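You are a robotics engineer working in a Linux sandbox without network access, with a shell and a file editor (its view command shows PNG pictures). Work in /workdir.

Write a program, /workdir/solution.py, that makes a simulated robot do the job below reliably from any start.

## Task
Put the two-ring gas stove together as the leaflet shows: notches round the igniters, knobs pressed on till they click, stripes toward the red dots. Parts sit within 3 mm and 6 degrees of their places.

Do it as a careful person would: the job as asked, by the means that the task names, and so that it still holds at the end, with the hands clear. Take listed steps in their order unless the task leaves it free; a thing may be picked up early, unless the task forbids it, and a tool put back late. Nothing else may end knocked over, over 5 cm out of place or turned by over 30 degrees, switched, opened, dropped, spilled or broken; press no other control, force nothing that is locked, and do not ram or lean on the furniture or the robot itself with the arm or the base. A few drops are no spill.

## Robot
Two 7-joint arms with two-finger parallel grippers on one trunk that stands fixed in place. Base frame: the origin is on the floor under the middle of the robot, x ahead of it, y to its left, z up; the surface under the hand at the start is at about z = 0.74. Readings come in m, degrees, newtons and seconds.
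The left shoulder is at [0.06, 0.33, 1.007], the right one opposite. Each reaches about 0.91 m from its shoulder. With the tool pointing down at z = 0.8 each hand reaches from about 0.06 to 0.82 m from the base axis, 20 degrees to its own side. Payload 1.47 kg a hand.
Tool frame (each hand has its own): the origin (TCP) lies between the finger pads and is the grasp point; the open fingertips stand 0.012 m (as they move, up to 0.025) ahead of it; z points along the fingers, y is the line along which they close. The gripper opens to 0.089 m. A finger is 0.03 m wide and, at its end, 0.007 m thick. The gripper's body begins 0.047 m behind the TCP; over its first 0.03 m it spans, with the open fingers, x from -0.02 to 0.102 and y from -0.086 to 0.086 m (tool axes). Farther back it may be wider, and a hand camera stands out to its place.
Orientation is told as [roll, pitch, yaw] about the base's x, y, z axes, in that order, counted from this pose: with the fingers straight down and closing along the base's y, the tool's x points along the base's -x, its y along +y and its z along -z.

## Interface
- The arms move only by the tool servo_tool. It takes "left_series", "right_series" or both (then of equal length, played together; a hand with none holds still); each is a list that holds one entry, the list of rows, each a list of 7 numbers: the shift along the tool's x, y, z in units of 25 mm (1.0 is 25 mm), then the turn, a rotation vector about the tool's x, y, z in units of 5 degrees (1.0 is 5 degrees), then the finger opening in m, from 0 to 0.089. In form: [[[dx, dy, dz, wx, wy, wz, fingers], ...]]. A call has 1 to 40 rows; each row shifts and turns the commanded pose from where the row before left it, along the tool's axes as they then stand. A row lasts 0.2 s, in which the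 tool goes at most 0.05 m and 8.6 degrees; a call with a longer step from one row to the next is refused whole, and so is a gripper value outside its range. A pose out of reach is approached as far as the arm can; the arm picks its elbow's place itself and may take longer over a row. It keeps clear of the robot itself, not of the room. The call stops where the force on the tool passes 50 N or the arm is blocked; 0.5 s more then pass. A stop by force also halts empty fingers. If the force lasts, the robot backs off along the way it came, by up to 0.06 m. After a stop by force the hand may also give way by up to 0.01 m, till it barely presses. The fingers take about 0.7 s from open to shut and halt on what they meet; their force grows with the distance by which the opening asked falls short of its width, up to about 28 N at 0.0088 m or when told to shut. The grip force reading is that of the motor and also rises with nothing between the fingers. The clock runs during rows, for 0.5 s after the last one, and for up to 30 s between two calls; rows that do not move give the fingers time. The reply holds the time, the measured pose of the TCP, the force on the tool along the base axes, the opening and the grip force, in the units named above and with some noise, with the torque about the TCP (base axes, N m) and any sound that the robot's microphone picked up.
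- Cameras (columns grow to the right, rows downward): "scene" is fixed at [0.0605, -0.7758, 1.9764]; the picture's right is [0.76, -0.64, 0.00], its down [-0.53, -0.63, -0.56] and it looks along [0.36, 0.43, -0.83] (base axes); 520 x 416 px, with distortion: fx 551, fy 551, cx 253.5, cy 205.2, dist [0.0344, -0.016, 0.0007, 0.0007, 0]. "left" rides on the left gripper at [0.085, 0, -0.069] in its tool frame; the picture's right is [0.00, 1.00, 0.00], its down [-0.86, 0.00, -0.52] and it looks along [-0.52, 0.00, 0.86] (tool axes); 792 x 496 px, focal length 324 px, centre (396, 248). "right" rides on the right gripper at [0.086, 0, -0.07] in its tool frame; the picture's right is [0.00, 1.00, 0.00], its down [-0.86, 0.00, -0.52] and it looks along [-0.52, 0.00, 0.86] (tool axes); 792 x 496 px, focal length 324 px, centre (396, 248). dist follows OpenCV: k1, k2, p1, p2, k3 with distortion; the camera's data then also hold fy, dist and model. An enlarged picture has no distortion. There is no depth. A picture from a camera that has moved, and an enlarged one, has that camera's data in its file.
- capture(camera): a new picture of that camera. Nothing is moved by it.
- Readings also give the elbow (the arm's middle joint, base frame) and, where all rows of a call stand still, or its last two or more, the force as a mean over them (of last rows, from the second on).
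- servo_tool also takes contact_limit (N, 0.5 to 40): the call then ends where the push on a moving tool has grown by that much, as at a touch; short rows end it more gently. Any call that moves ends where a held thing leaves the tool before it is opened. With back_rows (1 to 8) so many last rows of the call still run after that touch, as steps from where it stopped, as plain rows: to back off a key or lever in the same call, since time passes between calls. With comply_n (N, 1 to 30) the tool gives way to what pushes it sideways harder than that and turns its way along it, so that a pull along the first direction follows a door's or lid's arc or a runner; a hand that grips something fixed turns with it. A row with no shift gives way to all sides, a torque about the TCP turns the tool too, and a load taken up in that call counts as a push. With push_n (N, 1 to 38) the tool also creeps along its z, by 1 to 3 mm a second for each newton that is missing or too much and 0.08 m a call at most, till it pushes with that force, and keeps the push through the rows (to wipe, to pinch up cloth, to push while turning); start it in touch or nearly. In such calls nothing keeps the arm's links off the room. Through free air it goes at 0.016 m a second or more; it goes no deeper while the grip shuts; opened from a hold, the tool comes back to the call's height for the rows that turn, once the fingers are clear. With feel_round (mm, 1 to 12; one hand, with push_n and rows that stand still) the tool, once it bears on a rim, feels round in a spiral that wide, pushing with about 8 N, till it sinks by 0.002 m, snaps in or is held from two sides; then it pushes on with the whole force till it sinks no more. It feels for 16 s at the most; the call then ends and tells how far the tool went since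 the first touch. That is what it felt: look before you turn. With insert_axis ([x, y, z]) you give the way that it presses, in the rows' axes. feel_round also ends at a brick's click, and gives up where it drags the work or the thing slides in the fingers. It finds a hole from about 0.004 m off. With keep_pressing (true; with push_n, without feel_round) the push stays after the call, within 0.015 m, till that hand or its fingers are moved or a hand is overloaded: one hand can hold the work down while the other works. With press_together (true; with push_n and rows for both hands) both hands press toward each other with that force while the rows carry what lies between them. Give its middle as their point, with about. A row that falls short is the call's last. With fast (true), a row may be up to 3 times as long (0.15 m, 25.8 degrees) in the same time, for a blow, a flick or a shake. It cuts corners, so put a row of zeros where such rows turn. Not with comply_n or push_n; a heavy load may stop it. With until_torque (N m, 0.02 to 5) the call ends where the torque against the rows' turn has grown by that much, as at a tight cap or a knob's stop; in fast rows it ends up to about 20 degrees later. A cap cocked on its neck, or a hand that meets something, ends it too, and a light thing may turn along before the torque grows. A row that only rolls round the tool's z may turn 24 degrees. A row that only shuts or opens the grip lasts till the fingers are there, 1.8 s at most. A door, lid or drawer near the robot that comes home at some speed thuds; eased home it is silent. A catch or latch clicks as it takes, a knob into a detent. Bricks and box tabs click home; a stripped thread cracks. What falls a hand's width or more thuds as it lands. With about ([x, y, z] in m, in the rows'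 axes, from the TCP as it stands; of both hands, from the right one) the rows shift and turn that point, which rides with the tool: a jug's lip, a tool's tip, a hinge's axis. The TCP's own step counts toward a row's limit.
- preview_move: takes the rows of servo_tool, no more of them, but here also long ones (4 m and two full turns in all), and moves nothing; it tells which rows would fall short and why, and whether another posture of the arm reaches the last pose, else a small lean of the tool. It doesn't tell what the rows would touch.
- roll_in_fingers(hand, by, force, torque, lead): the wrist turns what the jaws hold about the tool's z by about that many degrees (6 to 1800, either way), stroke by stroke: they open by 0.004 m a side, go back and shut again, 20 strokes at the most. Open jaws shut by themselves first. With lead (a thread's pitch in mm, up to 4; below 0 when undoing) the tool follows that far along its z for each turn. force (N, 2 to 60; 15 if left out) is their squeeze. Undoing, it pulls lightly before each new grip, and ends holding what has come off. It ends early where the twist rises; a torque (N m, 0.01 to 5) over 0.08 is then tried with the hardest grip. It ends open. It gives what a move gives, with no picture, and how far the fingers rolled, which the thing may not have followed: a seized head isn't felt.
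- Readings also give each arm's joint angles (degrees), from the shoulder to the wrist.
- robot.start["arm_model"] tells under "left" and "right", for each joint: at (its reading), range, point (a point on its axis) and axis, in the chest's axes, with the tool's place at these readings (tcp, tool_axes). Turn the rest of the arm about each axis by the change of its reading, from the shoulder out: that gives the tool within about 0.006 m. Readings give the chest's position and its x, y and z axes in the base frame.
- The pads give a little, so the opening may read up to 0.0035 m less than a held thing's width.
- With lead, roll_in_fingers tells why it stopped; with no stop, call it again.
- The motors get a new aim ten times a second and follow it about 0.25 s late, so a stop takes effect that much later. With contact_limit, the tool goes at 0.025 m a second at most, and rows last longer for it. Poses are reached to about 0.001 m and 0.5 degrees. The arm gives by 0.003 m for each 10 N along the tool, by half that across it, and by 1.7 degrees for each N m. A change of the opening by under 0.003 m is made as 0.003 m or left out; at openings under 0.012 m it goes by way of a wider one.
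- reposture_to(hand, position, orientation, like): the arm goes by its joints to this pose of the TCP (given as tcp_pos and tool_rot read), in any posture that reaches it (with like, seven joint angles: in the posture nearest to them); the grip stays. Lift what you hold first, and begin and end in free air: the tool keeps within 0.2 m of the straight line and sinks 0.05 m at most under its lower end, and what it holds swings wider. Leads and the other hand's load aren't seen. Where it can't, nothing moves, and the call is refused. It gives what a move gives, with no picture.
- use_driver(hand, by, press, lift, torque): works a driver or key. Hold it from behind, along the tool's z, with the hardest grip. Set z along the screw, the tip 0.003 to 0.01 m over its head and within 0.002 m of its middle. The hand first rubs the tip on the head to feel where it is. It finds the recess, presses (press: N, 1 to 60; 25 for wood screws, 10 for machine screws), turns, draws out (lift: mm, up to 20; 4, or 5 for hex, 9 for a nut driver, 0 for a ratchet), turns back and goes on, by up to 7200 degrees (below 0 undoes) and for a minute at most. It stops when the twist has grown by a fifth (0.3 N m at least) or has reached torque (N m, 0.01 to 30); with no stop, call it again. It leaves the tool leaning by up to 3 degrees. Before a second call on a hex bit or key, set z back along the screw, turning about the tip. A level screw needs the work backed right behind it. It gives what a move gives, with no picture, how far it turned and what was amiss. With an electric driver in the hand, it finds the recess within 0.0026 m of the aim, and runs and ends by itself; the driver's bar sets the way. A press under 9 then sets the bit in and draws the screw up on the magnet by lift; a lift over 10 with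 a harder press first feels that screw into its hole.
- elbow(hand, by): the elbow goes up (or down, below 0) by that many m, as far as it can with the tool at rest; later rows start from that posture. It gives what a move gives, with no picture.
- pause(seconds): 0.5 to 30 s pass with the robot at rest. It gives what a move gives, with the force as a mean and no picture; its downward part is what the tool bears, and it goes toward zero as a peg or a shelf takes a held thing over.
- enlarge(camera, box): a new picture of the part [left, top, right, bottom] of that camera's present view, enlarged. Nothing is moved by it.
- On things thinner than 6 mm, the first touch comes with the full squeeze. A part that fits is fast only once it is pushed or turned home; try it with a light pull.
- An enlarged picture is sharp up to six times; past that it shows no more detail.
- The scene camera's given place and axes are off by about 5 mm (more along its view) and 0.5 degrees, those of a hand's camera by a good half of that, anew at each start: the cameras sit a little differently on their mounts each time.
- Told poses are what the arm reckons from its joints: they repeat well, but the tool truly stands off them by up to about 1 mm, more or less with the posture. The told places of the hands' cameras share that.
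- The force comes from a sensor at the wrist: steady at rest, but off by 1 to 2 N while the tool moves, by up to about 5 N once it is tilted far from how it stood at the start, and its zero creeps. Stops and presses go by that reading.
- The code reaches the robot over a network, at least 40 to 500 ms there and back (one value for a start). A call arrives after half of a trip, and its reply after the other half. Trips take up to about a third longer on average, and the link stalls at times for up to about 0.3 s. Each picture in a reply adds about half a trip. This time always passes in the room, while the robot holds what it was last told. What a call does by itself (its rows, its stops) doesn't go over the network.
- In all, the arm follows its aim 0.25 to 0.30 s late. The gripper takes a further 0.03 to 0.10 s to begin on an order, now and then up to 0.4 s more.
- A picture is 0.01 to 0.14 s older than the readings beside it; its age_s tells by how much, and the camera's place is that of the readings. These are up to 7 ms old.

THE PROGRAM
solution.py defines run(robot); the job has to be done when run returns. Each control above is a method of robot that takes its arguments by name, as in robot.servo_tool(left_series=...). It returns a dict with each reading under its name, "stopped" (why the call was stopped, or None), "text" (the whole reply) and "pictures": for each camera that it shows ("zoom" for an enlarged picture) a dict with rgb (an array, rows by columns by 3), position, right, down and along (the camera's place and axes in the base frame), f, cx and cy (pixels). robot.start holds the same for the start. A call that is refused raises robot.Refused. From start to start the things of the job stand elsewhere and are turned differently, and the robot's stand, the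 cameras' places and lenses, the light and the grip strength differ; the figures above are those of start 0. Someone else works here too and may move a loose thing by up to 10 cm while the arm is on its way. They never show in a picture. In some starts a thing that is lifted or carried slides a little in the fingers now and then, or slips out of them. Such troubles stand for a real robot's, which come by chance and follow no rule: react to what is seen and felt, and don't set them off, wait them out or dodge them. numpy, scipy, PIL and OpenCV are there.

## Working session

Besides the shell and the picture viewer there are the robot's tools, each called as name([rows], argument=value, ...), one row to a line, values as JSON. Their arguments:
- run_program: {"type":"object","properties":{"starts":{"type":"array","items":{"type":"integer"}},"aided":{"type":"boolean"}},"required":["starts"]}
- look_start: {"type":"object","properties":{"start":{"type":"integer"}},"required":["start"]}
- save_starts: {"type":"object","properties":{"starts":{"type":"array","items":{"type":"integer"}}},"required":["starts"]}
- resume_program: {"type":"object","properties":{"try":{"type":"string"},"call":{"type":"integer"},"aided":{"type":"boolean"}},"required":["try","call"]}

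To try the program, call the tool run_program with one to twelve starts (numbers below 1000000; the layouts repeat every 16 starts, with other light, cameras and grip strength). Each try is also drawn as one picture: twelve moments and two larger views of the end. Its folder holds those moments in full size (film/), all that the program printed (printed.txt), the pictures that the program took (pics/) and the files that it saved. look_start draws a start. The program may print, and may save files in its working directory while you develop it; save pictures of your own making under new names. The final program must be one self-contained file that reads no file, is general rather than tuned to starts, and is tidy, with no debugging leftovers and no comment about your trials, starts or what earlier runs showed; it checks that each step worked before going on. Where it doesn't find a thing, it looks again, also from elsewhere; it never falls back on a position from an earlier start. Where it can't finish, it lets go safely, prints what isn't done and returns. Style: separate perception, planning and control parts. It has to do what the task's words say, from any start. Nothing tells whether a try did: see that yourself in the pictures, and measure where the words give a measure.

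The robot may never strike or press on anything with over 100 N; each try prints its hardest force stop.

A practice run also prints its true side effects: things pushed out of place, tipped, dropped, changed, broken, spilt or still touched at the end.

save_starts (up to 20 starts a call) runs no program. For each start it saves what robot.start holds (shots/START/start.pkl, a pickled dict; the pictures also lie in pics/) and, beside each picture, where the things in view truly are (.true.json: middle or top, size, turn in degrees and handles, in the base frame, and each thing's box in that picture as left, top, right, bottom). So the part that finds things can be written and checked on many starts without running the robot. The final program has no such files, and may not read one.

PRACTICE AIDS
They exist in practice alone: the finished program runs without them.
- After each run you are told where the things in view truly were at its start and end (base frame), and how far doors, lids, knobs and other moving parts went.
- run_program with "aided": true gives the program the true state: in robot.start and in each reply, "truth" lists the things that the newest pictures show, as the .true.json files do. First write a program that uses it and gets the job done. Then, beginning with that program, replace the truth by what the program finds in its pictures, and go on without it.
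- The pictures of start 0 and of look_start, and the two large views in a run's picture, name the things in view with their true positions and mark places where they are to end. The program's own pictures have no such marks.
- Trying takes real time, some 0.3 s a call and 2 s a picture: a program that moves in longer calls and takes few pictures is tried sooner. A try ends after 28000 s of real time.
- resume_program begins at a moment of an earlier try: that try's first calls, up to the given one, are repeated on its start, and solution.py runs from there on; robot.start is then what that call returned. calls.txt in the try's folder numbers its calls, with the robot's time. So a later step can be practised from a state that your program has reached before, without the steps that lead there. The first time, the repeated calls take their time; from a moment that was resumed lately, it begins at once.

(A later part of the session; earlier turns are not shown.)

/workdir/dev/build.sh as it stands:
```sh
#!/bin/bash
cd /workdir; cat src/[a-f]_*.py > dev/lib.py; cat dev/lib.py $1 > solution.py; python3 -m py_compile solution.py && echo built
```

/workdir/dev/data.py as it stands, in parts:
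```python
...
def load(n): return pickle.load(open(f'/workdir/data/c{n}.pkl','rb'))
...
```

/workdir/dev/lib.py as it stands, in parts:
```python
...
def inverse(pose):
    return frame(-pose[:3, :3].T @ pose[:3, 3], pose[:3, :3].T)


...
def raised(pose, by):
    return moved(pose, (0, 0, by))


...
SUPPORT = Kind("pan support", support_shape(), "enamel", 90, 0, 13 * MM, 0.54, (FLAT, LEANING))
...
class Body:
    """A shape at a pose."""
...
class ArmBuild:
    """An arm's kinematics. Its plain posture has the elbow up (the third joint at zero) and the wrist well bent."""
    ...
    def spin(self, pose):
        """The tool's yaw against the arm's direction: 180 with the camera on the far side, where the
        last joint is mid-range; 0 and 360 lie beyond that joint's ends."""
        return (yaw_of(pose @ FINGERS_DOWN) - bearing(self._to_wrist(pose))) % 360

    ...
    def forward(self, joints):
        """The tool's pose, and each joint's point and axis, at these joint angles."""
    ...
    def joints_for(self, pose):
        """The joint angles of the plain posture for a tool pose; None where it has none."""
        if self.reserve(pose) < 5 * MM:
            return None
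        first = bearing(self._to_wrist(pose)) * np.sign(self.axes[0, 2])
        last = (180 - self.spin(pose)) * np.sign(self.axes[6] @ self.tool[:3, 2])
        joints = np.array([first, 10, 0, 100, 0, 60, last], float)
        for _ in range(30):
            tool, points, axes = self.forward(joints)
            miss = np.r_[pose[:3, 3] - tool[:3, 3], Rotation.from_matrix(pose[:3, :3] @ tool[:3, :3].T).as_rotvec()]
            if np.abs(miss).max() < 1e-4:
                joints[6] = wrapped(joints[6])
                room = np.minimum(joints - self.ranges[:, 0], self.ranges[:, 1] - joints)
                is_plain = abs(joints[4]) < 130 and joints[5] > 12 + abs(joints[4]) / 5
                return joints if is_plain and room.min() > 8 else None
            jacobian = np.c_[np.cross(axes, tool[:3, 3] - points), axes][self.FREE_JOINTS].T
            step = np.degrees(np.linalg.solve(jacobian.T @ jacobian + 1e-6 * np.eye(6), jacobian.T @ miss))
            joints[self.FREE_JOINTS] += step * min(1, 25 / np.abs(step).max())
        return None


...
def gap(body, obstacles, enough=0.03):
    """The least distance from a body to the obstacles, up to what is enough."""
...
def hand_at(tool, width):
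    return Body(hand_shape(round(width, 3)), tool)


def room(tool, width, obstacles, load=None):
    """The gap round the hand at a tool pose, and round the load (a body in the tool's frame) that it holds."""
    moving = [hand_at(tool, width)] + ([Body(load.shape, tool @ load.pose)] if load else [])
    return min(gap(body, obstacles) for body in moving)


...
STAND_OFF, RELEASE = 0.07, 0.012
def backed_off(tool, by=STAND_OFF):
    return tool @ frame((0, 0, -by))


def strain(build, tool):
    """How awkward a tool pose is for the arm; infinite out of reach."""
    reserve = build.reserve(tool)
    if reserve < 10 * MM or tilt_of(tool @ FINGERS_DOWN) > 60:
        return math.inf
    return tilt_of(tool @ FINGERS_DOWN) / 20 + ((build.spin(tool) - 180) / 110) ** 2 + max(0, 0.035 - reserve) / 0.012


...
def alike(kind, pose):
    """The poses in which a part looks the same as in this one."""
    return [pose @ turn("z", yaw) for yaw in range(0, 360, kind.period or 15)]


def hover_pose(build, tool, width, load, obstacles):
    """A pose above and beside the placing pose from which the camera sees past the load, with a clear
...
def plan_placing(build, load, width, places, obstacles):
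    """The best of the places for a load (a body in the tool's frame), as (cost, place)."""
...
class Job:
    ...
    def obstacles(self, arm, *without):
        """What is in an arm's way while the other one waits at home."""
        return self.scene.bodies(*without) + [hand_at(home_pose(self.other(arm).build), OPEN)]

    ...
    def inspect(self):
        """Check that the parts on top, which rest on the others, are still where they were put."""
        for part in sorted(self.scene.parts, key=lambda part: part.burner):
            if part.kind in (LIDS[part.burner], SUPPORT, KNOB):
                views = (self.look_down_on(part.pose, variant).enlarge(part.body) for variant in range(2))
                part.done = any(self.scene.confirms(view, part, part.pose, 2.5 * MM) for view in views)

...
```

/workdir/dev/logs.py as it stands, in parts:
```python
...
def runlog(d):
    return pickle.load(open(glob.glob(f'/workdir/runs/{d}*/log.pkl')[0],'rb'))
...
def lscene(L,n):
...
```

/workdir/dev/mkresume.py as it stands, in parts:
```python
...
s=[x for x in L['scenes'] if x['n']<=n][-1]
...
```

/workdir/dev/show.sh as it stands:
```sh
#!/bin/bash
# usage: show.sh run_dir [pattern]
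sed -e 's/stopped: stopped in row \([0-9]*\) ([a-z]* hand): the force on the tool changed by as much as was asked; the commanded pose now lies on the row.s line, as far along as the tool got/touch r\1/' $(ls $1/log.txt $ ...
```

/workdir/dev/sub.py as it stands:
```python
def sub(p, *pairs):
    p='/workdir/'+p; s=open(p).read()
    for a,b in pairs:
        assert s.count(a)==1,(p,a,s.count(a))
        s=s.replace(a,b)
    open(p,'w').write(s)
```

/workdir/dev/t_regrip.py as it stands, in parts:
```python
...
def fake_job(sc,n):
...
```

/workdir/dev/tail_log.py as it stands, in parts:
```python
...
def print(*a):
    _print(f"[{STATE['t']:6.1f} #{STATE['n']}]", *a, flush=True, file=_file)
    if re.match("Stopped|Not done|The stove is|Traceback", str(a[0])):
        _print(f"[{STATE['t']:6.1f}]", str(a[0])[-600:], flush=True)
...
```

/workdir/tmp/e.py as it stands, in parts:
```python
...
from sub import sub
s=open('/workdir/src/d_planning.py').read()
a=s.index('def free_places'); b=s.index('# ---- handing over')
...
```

```bash
cd /workdir && W=220 dev/show.sh runs/027_start63 | head -40; echo ------; W=220 dev/show.sh runs/028_start63 | head -60; cat dev/mkresume.py; cat dev/t_regrip.py
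```

```text
[   0.0 #0] == small burner lid (try 1)
[ 648.6 #11]    look_for 3 views (0.18,) ['w0.34 q0.78 (0.7695 -0.1189 0.7464 yaw 72.5 tilt 17.6) err[-0.38  0.4  -0.29 -0.36  0.  ]']
[ 674.1 #21]    look_for 3 views (0.09,) ['w0.66 q1.05 (0.7693 -0.1191 0.7472 yaw -0.0 tilt 18.2) err[-0.6   0.27  0.44  0.2   0.  ]', 'w0.05 q0.65 (0.7469 -0.1060 0.7907 yaw 37.2 tilt 25.9) err[-21.72  13.42  43.7    7.
[ 674.1 #21]    grip: right step set_aside cost 1.0 tilt 42 spin 257 open 0.052
[ 696.1 #25]      remeasure: q 1.03 (0.7694 -0.1191 0.7471 yaw 0.0 tilt 18.2) moved [ 0.08  0.07 -0.05] [-0.03 -0.   -0.  ] err[-0.52  0.33  0.37  0.23  0.  ]
[ 696.1 #25]      remeasure: q 1.04 (0.7696 -0.1188 0.7465 yaw 0.0 tilt 18.0) moved [ 0.18  0.45 -0.47] [ 0.19 -0.01 -0.  ] err[-0.34  0.6  -0.21  0.04  0.  ]
[ 702.8 #28]    grasp: right width 0.0444
[ 706.8 #31] Trouble with the small burner lid: the robot refused: it found no way there; nothing moved.
[ 706.8 #31] == small burner lid (try 2)
[ 715.1 #33] The part couldn't be set aside: the right hand didn't get where it was sent (out of reach).
[ 721.5 #34]    ~ right servo_tool {'contact_limit': 4.5} | row 29 (right hand): touch |  F [-0.4, -0.5, -0.9]
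[ 722.7 #35]    ~ right servo_tool {} | None | heard: thud, thud, thud F [0.0, -0.5, -1.3]
[ 742.4 #47]    look_for 3 views (0.18,) []
[ 780.4 #74] stove (0.5977 0.1001 0.7960 yaw -0.0 tilt 0.0) table front 0.442 [-0.47  0.73] walls [np.float64(0.726)]
[ 780.4 #74] furnishings ['(0.6520 -0.2490 0.7395 yaw -1.0 tilt 0.0)', '(0.6490 0.4380 0.7395 yaw -3.0 tilt 0.0)', '(0.9250 0.0600 0.7395 yaw -10.5 tilt 0.0)']
[ 780.4 #74]     small burner lid (0.4324 -0.0048 0.7411 yaw -59.8 tilt 17.9)
[ 780.4 #74]     pan support of the large burner (0.8190 0.4979 0.7460 yaw 63.9 tilt 6.1)
[ 780.4 #74]     pan support of the small burner (0.7524 -0.3827 0.7488 yaw 50.1 tilt 6.7)
[ 780.4 #74]     knob of the large burner (0.4687 0.4759 0.7407 yaw 23.5 tilt 2.0)
[ 780.4 #74]     knob of the small burner (0.4943 -0.1521 0.7488 yaw -19.3 tilt 1.3)
[ 780.4 #74]    look_for 8 views () ['w0.06 q0.64 (0.7749 0.4591 0.7585 yaw 36.7 tilt 52.1) err[-255.29  466.32  757.24 -127.89    0.  ]', 'w0.03 q0.58 (0.7376 0.0276 0.8264 yaw 153.5 tilt 88.9) err[-299.4    34.58  822.
[ 822.1 #84]    look_for 3 views (0.09,) []
[ 840.9 #94]    look_for 3 views (0.09,) []
[ 840.9 #94] Trouble with the small burner lid: it isn't to be seen.
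[ 840.9 #94] == small burner lid (try 3)
[ 862.2 #104]    look_for 3 views (0.18,) []
[ 898.7 #130] stove (0.5977 0.1001 0.7960 yaw -0.0 tilt 0.0) table front 0.442 [-0.47  0.72] walls [np.float64(0.723)]
[ 898.7 #130] furnishings ['(0.6520 -0.2490 0.7395 yaw -1.0 tilt 0.0)', '(0.6490 0.4380 0.7395 yaw -2.5 tilt 0.0)', '(0.9250 0.0600 0.7395 yaw -10.5 tilt 0.0)']
[ 898.7 #130]     small burner lid (0.4324 -0.0048 0.7411 yaw -59.8 tilt 17.9)
[ 898.7 #130]     pan support of the large burner (0.8188 0.4979 0.7458 yaw 63.6 tilt 5.6)
[ 898.7 #130]     pan support of the small burner (0.7525 -0.3829 0.7481 yaw 49.8 tilt 6.4)
[ 898.7 #130]     knob of the large burner (0.4686 0.4763 0.7400 yaw 24.3 tilt 1.7)
[ 898.7 #130]     knob of the small burner (0.4948 -0.1527 0.7490 yaw -19.2 tilt 1.1)
[ 898.7 #130]    look_for 8 views () ['w0.06 q0.57 (0.7304 0.1850 0.8194 yaw -23.5 tilt 88.5) err[-298.51  188.17  815.5   -91.46    0.  ]']
[ 944.5 #140]    look_for 3 views (0.09,) []
[ 944.5 #140] Trouble with the small burner lid: it isn't to be seen.
[ 944.5 #140] == small burner lid (try 4)
[ 965.9 #150]    look_for 3 views (0.18,) []
[1005.6 #176] stove (0.5977 0.1001 0.7960 yaw -0.0 tilt 0.0) table front 0.445 [-0.47  0.73] walls [np.float64(0.726)]
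[1005.6 #176] furnishings ['(0.6520 -0.2490 0.7395 yaw -1.0 tilt 0.0)', '(0.6490 0.4350 0.7395 yaw -3.0 tilt 0.0)', '(0.9250 0.0600 0.7395 yaw -10.5 tilt 0.0)']
------
[   0.0 #0] == small burner lid (try 1)
[   0.0 #0]    REP right (0.7396 -0.1053 0.9238 yaw 156.6 tilt 10.0) [  -5.6   32.9    1.5  108.3   88.7   47.1 -132.3] -> [20. 50.  0. 53. -7. 70. 46.] sag 0.0 off 0.045
[ 635.4 #1]        got (0.7394 -0.1051 0.9241 yaw 156.5 tilt 10.2) [20.9, 49.8, -0.9, 52.7, -6.8, 70.4, 45.8] in 635.4
[ 637.5 #4]    REP right (0.6507 -0.0668 0.8710 yaw 156.6 tilt 46.0) [20.9 49.8 -0.9 52.8 -6.8 70.3 45.8] -> [ 32.  29.   0. 104. -69.  39. 109.] sag 0.0 off 0.021
[ 639.7 #5]        got (0.6507 -0.0669 0.8712 yaw 156.4 tilt 46.3) [33.3, 28.8, -1.3, 104.5, -68.9, 39.1, 109.4] in 2.2
[ 640.7 #7]    REP right (0.6849 -0.2458 0.9600 yaw -123.4 tilt 58.0) [ 33.2  28.9  -1.2 104.4 -68.7  39.1 109.2] -> [  -5.   19.    0.  109.   77.   50. -115.] sag 0.024 off 0.087
[ 646.4 #8]        got (0.6847 -0.2456 0.9602 yaw -123.2 tilt 58.0) [-6.2, 19.0, 1.6, 108.9, 76.8, 49.3, -114.9] in 5.7
[ 646.4 #8]    REP right (0.6849 -0.2458 0.8414 yaw -123.4 tilt 58.0) [  -6.2   19.     1.6  108.9   76.8   49.3 -114.9] -> [  -4.   32.    0.  108.   88.   48. -131.] sag 0.0 off 0.003
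[ 647.5 #9]        got (0.6850 -0.2457 0.8408 yaw -123.1 tilt 58.1) [-5.3, 32.0, 0.9, 108.3, 87.9, 47.7, -131.4] in 1.1
[ 648.6 #11]    look_for 3 views (0.18,) ['w0.33 q0.78 (0.7693 -0.1189 0.7465 yaw 0.0 tilt 17.1) err[-0.53  0.41 -0.2  -0.91  0.  ]']
[ 648.6 #11]    REP right (0.7396 -0.1043 0.9252 yaw 156.6 tilt 10.0) [  -5.2   31.9    0.9  108.4   87.9   47.6 -131.3] -> [21. 50.  0. 52. -7. 71. 46.] sag 0.0 off 0.044
[ 662.2 #12]        got (0.7396 -0.1039 0.9252 yaw 156.8 tilt 9.8) [20.5, 50.2, -0.1, 51.7, -7.1, 71.1, 45.6] in 13.6
[ 663.2 #14]    REP right (0.6507 -0.0659 0.8725 yaw 156.6 tilt 46.0) [20.5 50.2 -0.1 51.7 -7.1 71.  45.6] -> [ 32.  29.   0. 104. -69.  40. 109.] sag 0.0 off 0.02
[ 665.5 #15]        got (0.6510 -0.0661 0.8724 yaw 156.5 tilt 46.0) [33.2, 28.8, -1.2, 104.3, -68.2, 39.1, 108.6] in 2.3
[ 666.6 #17]    REP right (0.6851 -0.2448 0.9600 yaw -123.4 tilt 58.0) [ 33.2  28.8  -1.2 104.2 -68.1  39.1 108.4] -> [  -5.   19.    0.  109.   77.   50. -115.] sag 0.025 off 0.086
[ 672.2 #18]        got (0.6855 -0.2455 0.9599 yaw -123.6 tilt 58.0) [-5.4, 19.1, 0.8, 108.7, 77.0, 49.6, -114.5] in 5.6
[ 672.2 #18]    REP right (0.6851 -0.2448 0.8428 yaw -123.4 tilt 58.0) [  -5.4   19.1    0.8  108.7   77.    49.6 -114.5] -> [  -4.   32.    0.  108.   88.   48. -131.] sag 0.0 off 0.003
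[ 673.5 #19]        got (0.6847 -0.2446 0.8421 yaw -123.2 tilt 57.9) [-5.1, 31.7, 1.0, 108.5, 87.9, 47.4, -131.1] in 1.3
[ 674.5 #21]    look_for 3 views (0.09,) ['w0.68 q1.07 (0.7693 -0.1190 0.7471 yaw -0.0 tilt 18.1) err[-0.69  0.36  0.39  0.13  0.  ]', 'w0.04 q0.63 (0.7465 -0.1055 0.7916 yaw 36.9 tilt 25.5) err[-22.12  13.78  44.68   7.
[ 674.5 #21]    grip: right step set_aside cost 1.0 tilt 42 spin 257 open 0.052
[ 674.5 #21]    REP right (0.7578 -0.1677 0.8233 yaw -98.7 tilt 42.1) [  -5.1   31.6    0.9  108.5   87.8   47.3 -131. ] -> [   3.   53.    0.   70.   51.   56. -108.] sag 0.0 off 0.009
[ 695.7 #22]        got (0.7579 -0.1674 0.8225 yaw -98.7 tilt 41.9) [3.0, 53.0, -0.1, 70.2, 50.9, 56.4, -107.7] in 21.2
[ 698.1 #25]      remeasure: q 1.03 (0.7694 -0.1190 0.7470 yaw 0.0 tilt 18.1) moved [ 0.1   0.09 -0.06] [ 0.01 -0.02 -0.  ] err[-0.59  0.43  0.31  0.12  0.  ]
[ 698.1 #25]      remeasure: q 1.04 (0.7696 -0.1186 0.7464 yaw 0.0 tilt 18.0) moved [ 0.26  0.51 -0.5 ] [ 0.08 -0.12  0.  ] err[-0.35  0.75 -0.32  0.03  0.  ]
[ 704.9 #28]    grasp: right width 0.0444
[ 706.9 #29]    REP right (0.7677 -0.1231 0.8700 yaw -98.9 tilt 42.2) [   5.9   54.8    1.1   64.8   48.7   56.2 -101.5] -> [   6.   52.    0.   65.   48.   58. -100.] sag 0.0 off 0.001
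[ 709.1 #30]        got (0.7674 -0.1226 0.8696 yaw -98.8 tilt 42.2) [5.9, 52.4, 0.9, 64.6, 47.6, 58.2, -99.3] in 2.2
[ 709.1 #30]    REP right (0.4270 -0.0031 0.8404 yaw -158.7 tilt 42.1) [  5.9  52.4   0.9  64.6  47.6  58.2 -99.3] -> [  41.    7.    0.  139. -108.   16.  123.] sag 0.007 off 0.046
[ 709.1 #31]        got (0.7674 -0.1226 0.8696 yaw -98.8 tilt 42.2) [5.9, 52.4, 0.9, 64.6, 47.6, 58.2, -99.3] in 0.0
[ 709.1 #31] Trouble with the small burner lid: the robot refused: it found no way there; nothing moved.
[ 709.1 #31] == small burner lid (try 2)
[ 710.6 #32]    REP right (0.4270 -0.0031 0.8404 yaw -158.7 tilt 42.1) [  5.7  50.6   0.7  63.7  46.6  60.2 -97.1] -> [  41.    7.    0.  139. -108.   16.  123.] sag 0.0 off 0.051
[ 717.6 #33]        got (0.4295 -0.0065 0.8451 yaw -157.9 tilt 41.3) [41.6, 16.2, 20.4, 142.0, 69.0, -32.1, -37.8] in 7.0
[ 717.6 #33] The part couldn't be set aside: the right hand didn't get where it was sent (out of reach).
[ 717.6 #33] Traceback (most recent call last):
  File "solution.py", line 2029, in run
    _run0(robot)
    ~~~~~^^^^^^^
  File "solution.py", line 1908, in run
    step()
    ~~~~^^
  File "solution.py", line 1895, in assemble
    self.fit(part, after_trouble)
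    ~~~~~~~~^^^^^^^^^^^^^^^^^^^^^
  File "solution.py", line 2019, in _try
    return _try0(self, part, *a)
  File "solution.py", line 1863, in fit
    self.free_hands()
    ~~~~~~~~~~~~~~~^^
  File "solution.py", line 1981, in f
    r = f0(*a, **k)
  File "solution.py", line 1853, in free_hands
    arm.push_down(arm.pose[2, 3] - self.scene.table_map.height, speed=0.015)
    ~~~~~~~~~~~~~^^^^^^^^^^^^^^^^^^^^^^^^^^^^^^^^^^^^^^^^^^^^^^^^^^^^^^^^^^^
  File "solution.py", line 2070, in _pd
    raise ValueError("end of test")
ValueError: end of test
[ 717.6 #33] cpu 33.129013722
"""usage: mkresume.py RUN N  -> /tmp/resume.py, a tail that restores the job's state as it was before logged call N"""
import sys,base64; sys.path.insert(0,'/workdir/dev')
from logs import *
run,n=sys.argv[1],int(sys.argv[2]); L=runlog(run); start=int(run.split('start')[1])
s=[x for x in L['scenes'] if x['n']<=n][-1]
r=pickle.load(open(f'/workdir/shots/{start%16}/start.pkl','rb'))
lens={}
for side in ('left','right'):
    e=[e for e in L['views'] if e['side']==side]
    p=dict(e[0]['picture']); p.pop('rgb'); lens[side]=(p,e[-1]['mount'])
blob=base64.b64encode(pickle.dumps(dict(scene=s,model=r['arm_model'],lens=lens))).decode()
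open('/tmp/resume.py','w').write(f'''
import base64
_S = pickle.loads(base64.b64decode("{blob}"))
_init0 = Job.__init__
def _init(self, robot):
    robot.start["arm_model"] = _S["model"]
    robot.start["pictures"] = {{side: dict(p, rgb=np.zeros((496, 792, 3), np.uint8)) for side, (p, m) in _S["lens"].items()}}
    _init0(self, robot)
    for arm in self.arms:
        arm.lens = arm.lens.placed(_S["lens"][arm.side][1]); arm.opening = arm.width
    s, sc = _S["scene"], self.scene
    class TM: pass
    sc.stove, sc.table_map = s["stove"], TM()
    sc.table_map.height, sc.table_map.front, sc.table_map.sides = s["height"], s["front"], s["sides"]
    sc.table = Body(TABLE, level((s["front"], 0, s["height"]))); sc.walls = [Body(WALL, p) for p in s["walls"]]
    sc.furnishings = [Body(BOARD if b else LEAFLET, p) for b, p in s["furnishings"]]
    for p, (pose, done) in zip(sc.parts, s["parts"]):
        p.pose, p.done, p.located = pose, done, pose is not None
    sc.to_do()[0].located = False
    self.surveys = 1
Job.__init__ = _init
Job.get_ready = lambda self: None
''')
print('scene at',s['n'],[i for i,(p,d) in enumerate(s['parts']) if not d])
import sys,os; sys.path.insert(0,'/workdir/dev')
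from t_search import *
class R: pass
def fake_job(sc,n):
    r=R(); r.start=pickle.load(open(f'/workdir/shots/{n%16}/start.pkl','rb')); job=Job(r); job.scene=sc; job.legs=0
    for a in job.arms:
        a.pose=home_pose(a.build); a.joints=a.build.joints_for(a.pose)
        def put(p,a=a):
            a.pose=p; a.joints=a.build.joints_for(p); job.legs+=1
            if a.joints is None: raise Setback('FAKE unreachable')
        def opening(o,a=a): a.opening=a.width=min(o,OPEN); a.load=None
        def grasp(body,grip,a=a,put=put):
            put(body.pose@grip.tool); a.width=a.held_width=grip.width; a.opening=0; a.load=Body(body.shape,inverse(grip.tool)); job.notes.append(f"{a.side[0]} g{grip.cost:.1f} room {room(a.pose,grip.opening,job.scene.bodies(job.part)+job.other(a).bodies[:1])*1e3:.1f} tool tilt {tilt_of(a.pose@FINGERS_DOWN):.0f} z {a.pose[2,3]:.2f}")
        a.reposture=put; a.set_opening=opening; a.grasp=grasp
        a.move=lambda *g,speed=0,put=put: put(g[-1])
        a.lower=lambda place,h,s,a=a,put=put: put(place@inverse(a.load.pose))
    job.measure_load=lambda *a:None; job.notes=[]
    return job
def plan(job,part):
    job.part=part; t=time.time()
    try:
        arm,grip,step=job.choose_grip(part,[]); t1=time.time()-t
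        job.travel(arm,backed_off(part.pose@grip.tool)); job.pick(arm,part,grip)
        if step==job.install: job.hover(arm,part)
        else: step(arm,part); job.park()
        return f"{step.__name__:9} {' | '.join(job.notes)} legs {job.legs} {t1:.0f}+{time.time()-t-t1:.0f}s"
    except Setback as e: return f"FAIL {e} {job.notes} {time.time()-t:.0f}s <<<<"
def one(c):
    cv2.setNumThreads(1)
    sc,part,x,w,z=setup(*c); T=x['truth']; f=f'/workdir/tmp/pose_{c[0]}_{c[1]}.pkl'
    if not os.path.exists(f):
        Z=sc.look_for(part,z,level(T['centre']),0.09)
        if Z: Z=sc.look_for(part,z,Z[0].pose,0.09)
        pickle.dump(Z[0].pose if Z else None,open(f,'wb'))
    pose=pickle.load(open(f,'rb'))
    if pose is None: return f'{c} {part.kind.name} none'
    part.pose,part.located=sc.settled(part.kind,pose),True
    return f"{c[0]}:{c[1]:<4} {part.kind.name:18} tilt {tilt_of(pose):3.0f} z {pose[2,3]:.3f} "+plan(fake_job(sc,int(c[0])),part)
if __name__=='__main__':
    from multiprocessing import Pool
    cs=list(cases())
    if sys.argv[1:]: cs=[c for c in cs if f'{c[0]}:{c[1]}' in sys.argv[1:] or any(a in setup(*c)[1].kind.name for a in sys.argv[1:])]
    with Pool(2) as p:
        for l in sorted(p.map(one,cs,1),key=lambda l:l[8:27].split()[-1]): print(l)
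```

```bash
cd /workdir && cat > /tmp/t.py <<'EOF'
import sys; sys.path.insert(0,'/workdir/dev')
from logs import *
r=pickle.load(open('/workdir/shots/15/start.pkl','rb'))
for side in ('left','right'):
    b=ArmBuild(r,side); print(b.ranges.tolist())
t,p,a=b.forward(np.array([41.,7,0,139,-108,16,123])); print(t[:3,3],p, t[:3,2])
t,p,a=b.forward(np.array([41.6, 16.2, 20.4, 142.0, 69.0, -32.1, -37.8])); print(t[:3,3],p,t[:3,2])
EOF
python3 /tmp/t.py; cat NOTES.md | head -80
```

```text
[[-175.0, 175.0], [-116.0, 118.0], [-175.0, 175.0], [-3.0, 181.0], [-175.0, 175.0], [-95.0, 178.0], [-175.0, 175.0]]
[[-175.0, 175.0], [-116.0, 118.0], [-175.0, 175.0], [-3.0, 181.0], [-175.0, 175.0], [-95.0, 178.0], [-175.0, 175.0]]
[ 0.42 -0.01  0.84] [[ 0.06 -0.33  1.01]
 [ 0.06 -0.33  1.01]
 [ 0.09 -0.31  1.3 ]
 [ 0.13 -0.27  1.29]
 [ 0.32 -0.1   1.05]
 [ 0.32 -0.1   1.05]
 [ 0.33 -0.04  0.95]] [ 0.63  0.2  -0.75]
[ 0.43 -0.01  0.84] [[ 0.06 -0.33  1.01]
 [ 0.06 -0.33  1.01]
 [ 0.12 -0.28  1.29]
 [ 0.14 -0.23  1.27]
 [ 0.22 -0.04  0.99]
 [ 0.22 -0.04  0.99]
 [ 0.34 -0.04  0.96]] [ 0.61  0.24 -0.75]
```

```bash
cd /workdir && cat > /tmp/t.py <<'EOF'
import sys,glob; sys.path.insert(0,'/workdir/dev')
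from logs import *
import lib
r=pickle.load(open('/workdir/shots/12/start.pkl','rb'))
src=open('/workdir/dev/lib.py').read()
B={s:ArmBuild(r,s) for s in ('left','right')}
import types,inspect,textwrap
code=textwrap.dedent(inspect.getsource(ArmBuild.joints_for)).replace("joints[5] > 12 + abs(joints[4]) / 5","joints[5] > 0")
ns=dict(vars(lib)); exec(code,ns); jf=ns['joints_for']
rows=[]
for d in sorted(glob.glob('/workdir/runs/02[56]*/log.pkl'))+sorted(glob.glob('/workdir/runs/01[58]*/log.pkl')):
    L=pickle.load(open(d,'rb'))
    for e in L['views']:
        j=jf(B[e['side']],e['tool'])
        if j is not None and j[5]<20+abs(j[4])/5: rows.append((round(j[5]-12-abs(j[4])/5),d[14:25],e['n'],e['ctx'][-2:],j.round()))
for x in sorted(rows,key=lambda x:x[0])[:40]: print(*x)
EOF
export OMP_NUM_THREADS=1 OPENBLAS_NUM_THREADS=1; python3 /tmp/t.py
```

```text
-5 025_start60 322 ['hover', 'measure_load'] [ 25.  19.   0. 119.  42.  15. -59.]
-5 025_start60 323 ['seat', 'sighted_place'] [ 25.  19.   0. 119.  42.  15. -59.]
4 026_start61 403 ['hover', 'measure_load'] [ 21.  16.   0. 122.  11.  18. -19.]
4 026_start61 404 ['seat', 'sighted_place'] [ 21.  16.   0. 122.  11.  18. -19.]
4 018_start45 229 ['large burner lid', 'approach'] [-3. 48.  0. 83.  4. 17. -7.]
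5 025_start60 331 ['small burner lid', 'install'] [ 26.  17.   0. 116.  10.  19. -13.]
5 026_start61 376 ['hover', 'measure_load'] [ 24.  19.   0. 119. -21.  21.  37.]
5 026_start61 377 ['seat', 'sighted_place'] [ 24.  19.   0. 119. -21.  21.  37.]
5 018_start45 233 ['large burner lid', 'approach'] [ -6.  49.   0.  79.  45.  26. -61.]
6 025_start57 8 ['look_round'] [ -8.  -6.   0. 128.  14.  21. -19.]
6 025_start57 21 ['look_round'] [ -7.  -7.   0. 129.  13.  21. -18.]
6 025_start58 8 ['look_round'] [ -8.  -7.   0. 129.  14.  21. -19.]
6 025_start58 21 ['look_round'] [ -8.  -7.   0. 128.  13.  21. -19.]
6 025_start59 8 ['look_round'] [ -7.  -7.   0. 129.  13.  21. -18.]
6 025_start59 21 ['look_round'] [ -8.  -7.   0. 128.  14.  21. -19.]
6 025_start60 21 ['look_round'] [ -8.  -7.   0. 128.  14.  21. -19.]
6 025_start60 411 ['seat', 'measure_load'] [  23.    6.    0.  137.  -19.   22. -140.]
6 026_start61 8 ['look_round'] [ -7.  -6.   0. 128.  13.  21. -18.]
6 026_start61 21 ['look_round'] [ -7.  -6.   0. 128.  13.  21. -18.]
6 026_start62 8 ['look_round'] [ -7.  -7.   0. 129.  13.  21. -18.]
6 026_start63 8 ['look_round'] [ -7.  -7.   0. 129.  14.  21. -19.]
6 026_start64 21 ['look_round'] [ -8.  -6.   0. 128.  13.  21. -19.]
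6 026_start64 522 ['hover', 'measure_load'] [ 37.   6.   0. 134. -35.  25.  67.]
6 026_start64 523 ['seat', 'sighted_place'] [ 37.   6.   0. 134. -35.  25.  67.]
6 015_start34 8 ['get_ready'] [ -8.  -7.   0. 129.  13.  21. -18.]
6 015_start34 21 ['get_ready'] [ -8.  -7.   0. 129.  14.  21. -19.]
6 015_start35 8 ['get_ready'] [ -8.  -6.   0. 128.  13.  21. -18.]
6 015_start35 21 ['get_ready'] [ -8.  -7.   0. 129.  13.  21. -18.]
6 015_start36 8 ['get_ready'] [ -7.  -7.   0. 129.  13.  20. -18.]
6 015_start37 8 ['get_ready'] [ -7.  -7.   0. 129.  12.  21. -17.]
6 015_start37 21 ['get_ready'] [ -8.  -7.   0. 129.  14.  21. -19.]
6 015_start38 8 ['get_ready'] [ -7.  -7.   0. 129.  13.  21. -18.]
6 015_start38 21 ['get_ready'] [ -8.  -6.   0. 128.  13.  21. -18.]
6 015_start39 8 ['get_ready'] [ -8.  -6.   0. 128.  13.  21. -18.]
6 015_start39 21 ['get_ready'] [ -8.  -7.   0. 129.  13.  21. -18.]
6 018_start40 8 ['look_round'] [ -7.  -7.   0. 128.  13.  21. -17.]
6 018_start40 21 ['look_round'] [ -8.  -7.   0. 128.  13.  21. -18.]
6 018_start41 8 ['look_round'] [ -7.  -7.   0. 129.  13.  21. -18.]
6 018_start41 21 ['look_round'] [ -8.  -6.   0. 128.  13.  21. -18.]
6 018_start42 8 ['look_round'] [ -8.  -7.   0. 129.  13.  21. -18.]
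```

```bash
cd /workdir && python3 - <<'EOF'
import sys; sys.path.insert(0,'dev')
from sub import sub
sub('src/d_planning.py',("joints[5] > 12 + abs(joints[4]) / 5","joints[5] > max(12, abs(joints[4]) / 4)"))
EOF
export OMP_NUM_THREADS=1 OPENBLAS_NUM_THREADS=1; dev/build.sh; python3 dev/t_plan.py 12 13; python3 dev/mkresume.py 026_start63 460; sed -i 's/^Job.__init__ = _init/Job.__init__ = _init/' /tmp/resume.py; python3 - <<'EOF'
import sys; sys.path.insert(0,'/workdir/dev')
from logs import *
L=runlog('026_start63'); print([(s['n'],round(s['front'],3)) for s in L['scenes']])
L=runlog('026_start62'); print([(s['n'],round(s['front'],3)) for s in L['scenes']])
EOF
W=200 dev/show.sh runs/026_start63 "Trouble|==|DROP" | tail -32; W=200 dev/show.sh runs/026_start62 "Trouble|==|DROP" | tail -32
```

```text
built
12 l0.0/0/49  r0.0/0/52  l0.0/0/52  r0.0/0/57  l0.0/0/54  r0.0/0/59  l0.6/0/54  r2.0/24/19 l0.0/0/53  r0.0/0/55  l1.3/16/28 r0.0/0/49   legs 97 31s
13 l0.0/0/50  r0.0/0/50  l0.0/0/53  r0.0/0/54  l0.0/0/55  r0.0/0/56  l2.7/32/17 r0.6/0/57  l0.7/8/44  r0.7/8/44  l0.0/0/47  r0.0/0/47   legs 96 26s
scene at 456 [7, 8, 9, 10, 11]
[(64, np.float64(0.154)), (88, np.float64(0.154)), (104, np.float64(0.154)), (148, np.float64(0.154)), (164, np.float64(0.154)), (204, np.float64(0.154)), (216, np.float64(0.154)), (259, np.float64(0.154)), (286, np.float64(0.154)), (310, np.float64(0.154)), (341, np.float64(0.154)), (357, np.float64(0.154)), (379, np.float64(0.154)), (399, np.float64(0.154)), (419, np.float64(0.154)), (456, np.float64(0.445)), (476, np.float64(0.445)), (496, np.float64(0.445)), (516, np.float64(0.445)), (536, np.float64(0.445)), (572, np.float64(0.442)), (592, np.float64(0.442))]
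[(64, np.float64(0.346)), (79, np.float64(0.346)), (122, np.float64(0.346)), (147, np.float64(0.346)), (163, np.float64(0.346)), (213, np.float64(0.346)), (239, np.float64(0.346)), (255, np.float64(0.346)), (298, np.float64(0.346)), (325, np.float64(0.346)), (341, np.float64(0.346)), (382, np.float64(0.346)), (408, np.float64(0.346)), (436, np.float64(0.346)), (452, np.float64(0.346)), (494, np.float64(0.346)), (518, np.float64(0.346)), (534, np.float64(0.346)), (596, np.float64(0.346)), (652, np.float64(0.346)), (670, np.float64(0.346)), (723, np.float64(0.346)), (794, np.float64(0.346)), (829, np.float64(0.346)), (847, np.float64(0.346)), (918, np.float64(0.346)), (990, np.float64(0.346)), (1052, np.float64(0.346))]
[ 264.1 #164] == large burner head (try 2)
[ 345.3 #204] == small burner head (try 1)
[ 362.7 #216] Trouble with the small burner head: the fingers closed to 0.0 mm instead of 46.8.
[ 362.7 #216] == small burner head (try 2)
[ 445.1 #259] == large flame ring (try 1)
[ 481.3 #286] == small flame ring (try 1)
[ 513.4 #310] == large burner lid (try 1)
[ 562.7 #341] == small burner lid (try 1)
[ 585.0 #355]    DROP small burner lid at step 2/8 (0.7500 -0.1035 0.8314 yaw 13.1 tilt 2.7)
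[ 587.1 #357] Trouble with the small burner lid: it slipped out of the fingers.
[ 587.1 #357] == small burner lid (try 2)
[ 630.7 #379] Trouble with the small burner lid: no hand can get a grip on it.
[ 630.7 #379] == small burner lid (try 3)
[ 683.1 #399] Trouble with the small burner lid: no hand can get a grip on it.
[ 683.1 #399] == small burner lid (try 4)
[ 736.8 #419] Trouble with the small burner lid: no hand can get a grip on it.
[ 736.8 #419] == small burner lid (try 5)
[ 813.4 #456] Trouble with the small burner lid: no hand can get a grip on it.
[ 813.4 #456] == small burner lid (try 6)
[ 868.2 #476] Trouble with the small burner lid: no hand can get a grip on it.
[ 868.2 #476] == small burner lid (try 7)
[ 924.2 #496] Trouble with the small burner lid: no hand can get a grip on it.
[ 924.2 #496] == small burner lid (try 8)
[ 982.5 #516] Trouble with the small burner lid: no hand can get a grip on it.
[ 982.5 #516] == small burner lid (try 9)
[1040.2 #536] Trouble with the small burner lid: no hand can get a grip on it.
[1040.2 #536] == small burner lid (try 10)
[1119.6 #572] Trouble with the small burner lid: no hand can get a grip on it.
[1119.6 #572] == small burner lid (try 11)
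[1176.3 #592] Trouble with the small burner lid: no hand can get a grip on it.
[1176.3 #592] == small burner lid (try 12)
[1234.2 #612] Trouble with the small burner lid: no hand can get a grip on it.
[ 621.4 #341] == small flame ring (try 2)
[ 697.6 #382] == large burner lid (try 1)
[ 750.9 #408] == small burner lid (try 1)
[ 798.2 #436] == pan support of the large burner (try 1)
[ 825.0 #450]    DROP pan support of the large burner at step 14/18 (0.5421 0.2084 0.8419 yaw -42.0 tilt 0.2)
[ 827.2 #452] Trouble with the pan support of the large burner: it slipped out of the fingers.
[ 827.2 #452] == pan support of the large burner (try 2)
[ 911.6 #494] == pan support of the small burner (try 1)
[ 950.7 #518] == knob of the large burner (try 1)
[ 976.1 #532]    DROP knob of the large burner at step 7/15 (0.4383 0.2386 0.8239 yaw -38.0 tilt 0.1)
[ 978.3 #534] Trouble with the knob of the large burner: it slipped out of the fingers.
[ 978.3 #534] == knob of the large burner (try 2)
[1096.0 #596] == knob of the small burner (try 1)
[1250.6 #652] Trouble with the knob of the small burner: no hand can get a grip on it.
[1250.6 #652] == knob of the small burner (try 2)
[1337.0 #670] Trouble with the knob of the small burner: no hand can get a grip on it.
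[1337.0 #670] == knob of the small burner (try 3)
[1498.5 #723] Trouble with the knob of the small burner: no hand can get a grip on it.
[1498.5 #723] == knob of the small burner (try 4)
[1722.3 #794] Trouble with the knob of the small burner: it isn't to be seen.
[1722.3 #794] == knob of the small burner (try 5)
[1790.9 #829] Trouble with the knob of the small burner: no hand can get a grip on it.
[1790.9 #829] == knob of the small burner (try 6)
[1875.9 #847] Trouble with the knob of the small burner: no hand can get a grip on it.
[1875.9 #847] == knob of the small burner (try 7)
[2111.2 #918] Trouble with the knob of the small burner: it isn't to be seen.
[2111.2 #918] == knob of the small burner (try 8)
[2318.5 #990] Trouble with the knob of the small burner: no hand can get a grip on it.
[2318.5 #990] == knob of the small burner (try 9)
[2509.1 #1052] Trouble with the knob of the small burner: no hand can get a grip on it.
[2509.1 #1052] == knob of the small burner (try 10)
[2601.6 #1087] Trouble with the knob of the small burner: it isn't to be seen.
```

```bash
cd /workdir && cat > /tmp/stop1.py <<'EOF'
_fit1 = Job.fit
def _fit_stop(self, part, *a):
    if part.kind is SUPPORT:
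        raise ValueError("end of test")
    return _fit1(self, part, *a)
Job.fit = _fit_stop
EOF
dev/build.sh "dev/tail_log.py /tmp/resume.py /tmp/stop1.py"
```

```text
built
```

resume_program(try="026_start63", call=379, aided=true)

```text
start 63: the program ran to its end; ended at 829 s after 102 calls; force stops 0; side effects: none; picture: runs/029_start63/film.png
truly, at the start (base frame, m): two-ring gas stove middle [0.676, 0.1, 0.778], turned -90.0 degrees; drip dish middle [0.557, 0.493, 0.755], turned -93.0 degrees; large burner head middle [0.61, 0.36, 0.757], turned -128.0 degrees; large flame ring middle [0.692, 0.356, 0.754], turned -93.0 degrees; large burner lid middle [0.686, 0.575, 0.75], turned 61.0 degrees; round pan support middle [0.821, 0.499, 0.77], turned -161.0 degrees; drip dish middle [0.501, -0.332, 0.755], turned 43.0 degrees; small burner head middle [0.619, -0.169, 0.757], turned -56.0 degrees; small flame ring middle [0.708, -0.194, 0.754], turned 48.0 degrees; small burner lid middle [0.801, -0.185, 0.753], turned 173.0 degrees; round pan support middle [0.753, -0.386, 0.77], turned 5.0 degrees; stove knob middle [0.468, 0.476, 0.753], turned -66.0 degrees; stove knob middle [0.495, -0.152, 0.762], turned -111.0 degrees; grey drying board middle [0.653, -0.248, 0.744], turned -91.0 degrees
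truly, at the end (base frame, m): two-ring gas stove middle [0.676, 0.1, 0.778], turned -90.0 degrees; drip dish middle [0.695, 0.193, 0.802], turned -124.0 degrees; large burner head middle [0.696, 0.193, 0.808], turned -90.0 degrees; large flame ring middle [0.696, 0.193, 0.817], turned -168.0 degrees; large burner lid middle [0.697, 0.193, 0.823], turned 1.0 degrees; round pan support middle [0.821, 0.499, 0.77], turned -161.0 degrees; drip dish middle [0.696, 0.007, 0.802], turned 140.0 degrees; small burner head middle [0.696, 0.007, 0.808], turned -90.0 degrees; small burner lid middle [0.697, 0.008, 0.823], turned 118.0 degrees; round pan support middle [0.753, -0.386, 0.77], turned 5.0 degrees; stove knob middle [0.468, 0.476, 0.753], turned -66.0 degrees; stove knob middle [0.495, -0.152, 0.762], turned -111.0 degrees; grey drying board middle [0.653, -0.248, 0.744], turned -91.0 degrees; stove leaflet middle [1.018, 0.043, 0.873], turned -100.0 degrees
[ 828.5] Traceback (most recent call last):
  File "solution.py", line 2030, in run
    _run0(robot)
    ~~~~~^^^^^^^
  File "solution.py", line 1909, in run
    step()
    ~~~~^^
  File "solution.py", line 1896, in assemble
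    self.fit(part, after_trouble)
    ~~~~~~~~^^^^^^^^^^^^^^^^^^^^^
  File "solution.py", line 2060, in _fit_stop
    raise ValueError("end of test")
ValueError: end of test
```

```bash
cd /workdir && W=200 dev/show.sh runs/029_start63 | head -70
```

```text
[   0.0 #0] == small burner lid (try 1)
[ 648.5 #11]    look_for 3 views (0.18,) ['w0.32 q0.77 (0.7693 -0.1190 0.7465 yaw 0.0 tilt 17.2) err[-0.48  0.27 -0.19 -0.8   0.  ]']
[ 674.0 #21]    look_for 3 views (0.09,) ['w0.68 q1.06 (0.7695 -0.1192 0.7471 yaw 72.7 tilt 18.1) err[-0.42  0.24  0.36  0.11  0.  ]']
[ 674.0 #21]    grip: right step set_aside cost 3.0 tilt 13 spin 240 open 0.052
[ 696.6 #25]      remeasure: q 1.06 (0.7696 -0.1191 0.7470 yaw 72.7 tilt 18.1) moved [ 0.07 -0.04 -0.08] [-0.05  0.01 -0.  ] err[-0.37  0.27  0.27  0.14  0.  ]
[ 696.6 #25]      remeasure: q 1.14 (0.7697 -0.1194 0.7460 yaw 72.7 tilt 18.3) moved [ 0.08 -0.08 -1.07] [0.01 0.16 0.  ] err[-0.27  0.   -0.77  0.29  0.  ]
[ 702.7 #28]    grasp: right width 0.0440
[ 714.6 #34]    lower: left over -0.9 mm
[ 717.7 #36] == small burner lid (try 2)
[ 721.1 #40]      remeasure: q 1.20 (0.6026 -0.0478 0.7948 yaw 42.9 tilt 6.7) moved [ 3.22  0.75 -6.53] [  1.69 -11.45   0.  ] err[-0.23 -0.36 -0.75  6.68  0.  ]
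[ 721.1 #40]      remeasure: q 1.20 (0.6026 -0.0479 0.7946 yaw 42.9 tilt 6.6) moved [ 0.02 -0.   -0.22] [ 0.05 -0.12 -0.  ] err[-0.23 -0.38 -0.97  6.55  0.  ]
[ 721.1 #40]    grip: right step install cost 0.7 tilt 1 spin 215 open 0.059
[ 727.2 #44]      remeasure: q 1.14 (0.6026 -0.0477 0.7945 yaw 42.9 tilt 3.5) moved [ 0.14  0.04 -0.24] [ 1.51 -2.77  0.  ] err[-0.24 -0.49 -0.98  3.54  0.  ]
[ 727.2 #44]      remeasure: q 1.15 (0.6026 -0.0481 0.7943 yaw 42.9 tilt 1.5) moved [-0.29 -0.22 -0.27] [ 0.65 -1.88 -0.  ] err[-0.39 -0.99 -1.22  1.55  0.  ]
[ 734.1 #47]    grasp: right width 0.0440
[ 738.9 #51]      measure_load: q 1.02 (0.6602 -0.0170 0.8436 yaw 14.9 tilt 2.7) moved [0.47 0.23 0.38] [ 0.74 -2.81  0.  ] err[-1.01 -0.15 -0.91 -0.29  0.  ]
[ 738.9 #51] Trouble with the small burner lid: it can't be put down as it sits in the fingers.
[ 738.9 #51] == small burner lid (try 3)
[ 751.9 #59]    ~ right servo_tool {'contact_limit': 4.5} | row 10 (right hand): touch |  F [0.1, -0.7, -0.8]
[ 751.9 #59]    lower: left over -1.0 mm
[ 770.2 #71]    look_for 3 views (0.18,) ['w0.40 q0.85 (0.6028 -0.0475 0.7958 yaw 0.0 tilt 3.8) err[-0.01  0.66  0.27  3.78  0.  ]']
[ 799.0 #83]    look_for 3 views (0.09,) ['w0.69 q1.07 (0.6026 -0.0474 0.7963 yaw 0.0 tilt 0.6) err[-0.37  0.6   0.78  0.59  0.  ]']
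[ 799.0 #83]    grip: right step install cost 0.7 tilt 8 spin 183 open 0.059
[ 807.6 #87]      remeasure: q 1.06 (0.6027 -0.0474 0.7961 yaw 0.0 tilt 0.2) moved [ 0.15  0.05 -0.  ] [-0.05  0.18 -0.  ] err[-0.24  0.64  0.6   0.18  0.  ]
[ 807.6 #87]      remeasure: q 1.16 (0.6026 -0.0475 0.7951 yaw 0.0 tilt 0.0) moved [-0.13 -0.12 -0.99] [ 0.08 -0.16  0.  ] err[-0.39  0.51 -0.4   0.04  0.  ]
[ 814.1 #90]    grasp: right width 0.0444
[ 818.5 #94]      measure_load: q 1.00 (0.6566 -0.0142 0.8427 yaw 0.0 tilt 0.5) moved [-0.63 -0.29 -0.63] [-0.31  0.35  0.  ] err[-0.39 -0.23 -0.8   0.46  0.  ]
[ 818.5 #95]      guide: match 0.82 (0.6956 0.0085 0.8113 yaw 15.0 tilt 0.0) moved [-0.1   0.31 -0.19]
[ 824.4 #98]    ~ right servo_tool {'contact_limit': 4.5} | row 7 (right hand): touch |  F [0.2, -0.7, -0.9]
[ 824.4 #98]    lower: left over -0.1 mm
[ 828.5 #102]      confirms: q 1.16 (0.6965 0.0084 0.8181 yaw -0.0 tilt 0.1) moved [ 0.83 -0.08  0.01] [ 0.05 -0.11  0.  ] err[-0.56  0.38 -0.37  0.12  0.  ]
[ 828.5 #102] The small burner lid is in place.
[ 828.5 #102] Traceback (most recent call last):
  File "solution.py", line 2030, in run
    _run0(robot)
    ~~~~~^^^^^^^
  File "solution.py", line 1909, in run
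    step()
    ~~~~^^
  File "solution.py", line 1896, in assemble
    self.fit(part, after_trouble)
    ~~~~~~~~^^^^^^^^^^^^^^^^^^^^^
  File "solution.py", line 2060, in _fit_stop
    raise ValueError("end of test")
ValueError: end of test
[ 828.5 #102] cpu 46.195358926
```

```bash
cd /workdir && cat > /tmp/t.py <<'EOF'
import sys,glob; sys.path.insert(0,'/workdir/dev')
from t_regrip import *
L=runlog('029_start63'); sc=lscene(L,51); part=sc.parts[7]; part.located=False
job=fake_job(sc,15); arm=job.arms[1]
e=[e for e in L['views'] if e['n']==51][0]; ev=[x for x in L['events'] if x['n']==51][-1]
for name,load in (('before',Body(part.kind.shape,e['load'])),('after',Body(part.kind.shape,inverse(e['tool'])@ev['pose']))):
    obs=job.obstacles(arm); w=e['width']
    print(name,load.pose[:3,3]*1e3,plan_placing(arm.build,load,w,alike(part.kind,sc.place(part)),obs)[0])
    for place in alike(part.kind,sc.place(part))[::2]:
        tool=place@inverse(load.pose)
        print('  ',round(arm.build.spin(tool)),round(strain(arm.build,tool),1),[arm.build.joints_for(p) is not None for p in (tool,backed_off(tool),raised(tool,0.07))],[round(room(tool,x,obs)*1e3,1) for x in (w,w+RELEASE)],hover_pose(arm.build,tool,w,load,obs) is not None,
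          [(round(gap(hand_at(tool,w+RELEASE),[o])*1e3,1),o.pose[:3,3].round(3)) for o in obs if gap(hand_at(tool,w+RELEASE),[o])<0.002])
EOF
export OMP_NUM_THREADS=1 OPENBLAS_NUM_THREADS=1; python3 /tmp/t.py
```

```text
before [-4.07  0.   25.98] 1.7868456518102673
   172 1.0 [True, True, True] [np.float64(3.5), np.float64(9.5)] True []
   203 1.3 [True, True, True] [np.float64(3.5), np.float64(9.5)] True []
   234 2.4 [True, True, False] [np.float64(2.6), np.float64(8.6)] True []
   265 inf [False, False, False] [np.float64(2.1), np.float64(8.1)] False []
   294 inf [False, False, False] [np.float64(2.1), np.float64(8.1)] False []
   324 inf [False, False, False] [np.float64(2.6), np.float64(8.6)] False []
   352 inf [False, False, False] [np.float64(3.5), np.float64(9.5)] False []
   21 inf [False, False, False] [np.float64(3.5), np.float64(9.5)] False []
   50 inf [False, False, False] [np.float64(2.6), np.float64(8.6)] False []
   79 inf [False, False, False] [np.float64(2.1), np.float64(8.1)] False []
   109 inf [True, False, False] [np.float64(2.1), np.float64(8.1)] True []
   140 1.7 [True, True, True] [np.float64(2.6), np.float64(8.6)] True []
after [-3.5  -0.06 25.67] inf
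   172 2.0 [True, True, False] [np.float64(3.4), np.float64(9.4)] True []
   203 2.2 [True, True, False] [np.float64(3.6), np.float64(9.6)] True []
   233 inf [True, False, False] [np.float64(2.7), np.float64(8.7)] True []
   264 inf [False, False, False] [np.float64(2.2), np.float64(8.2)] False []
   293 inf [False, False, False] [np.float64(2.2), np.float64(8.2)] False []
   323 inf [False, False, False] [np.float64(2.7), np.float64(8.7)] False []
   352 inf [False, False, False] [np.float64(3.6), np.float64(9.6)] False []
   21 inf [False, False, False] [np.float64(3.5), np.float64(9.5)] False []
   51 inf [False, False, False] [np.float64(2.6), np.float64(8.6)] False []
   80 inf [False, False, False] [np.float64(2.0), np.float64(8.0)] False []
   110 inf [False, False, False] [np.float64(2.0), np.float64(8.0)] True []
   141 2.4 [True, False, False] [np.float64(2.5), np.float64(8.5)] True []
```

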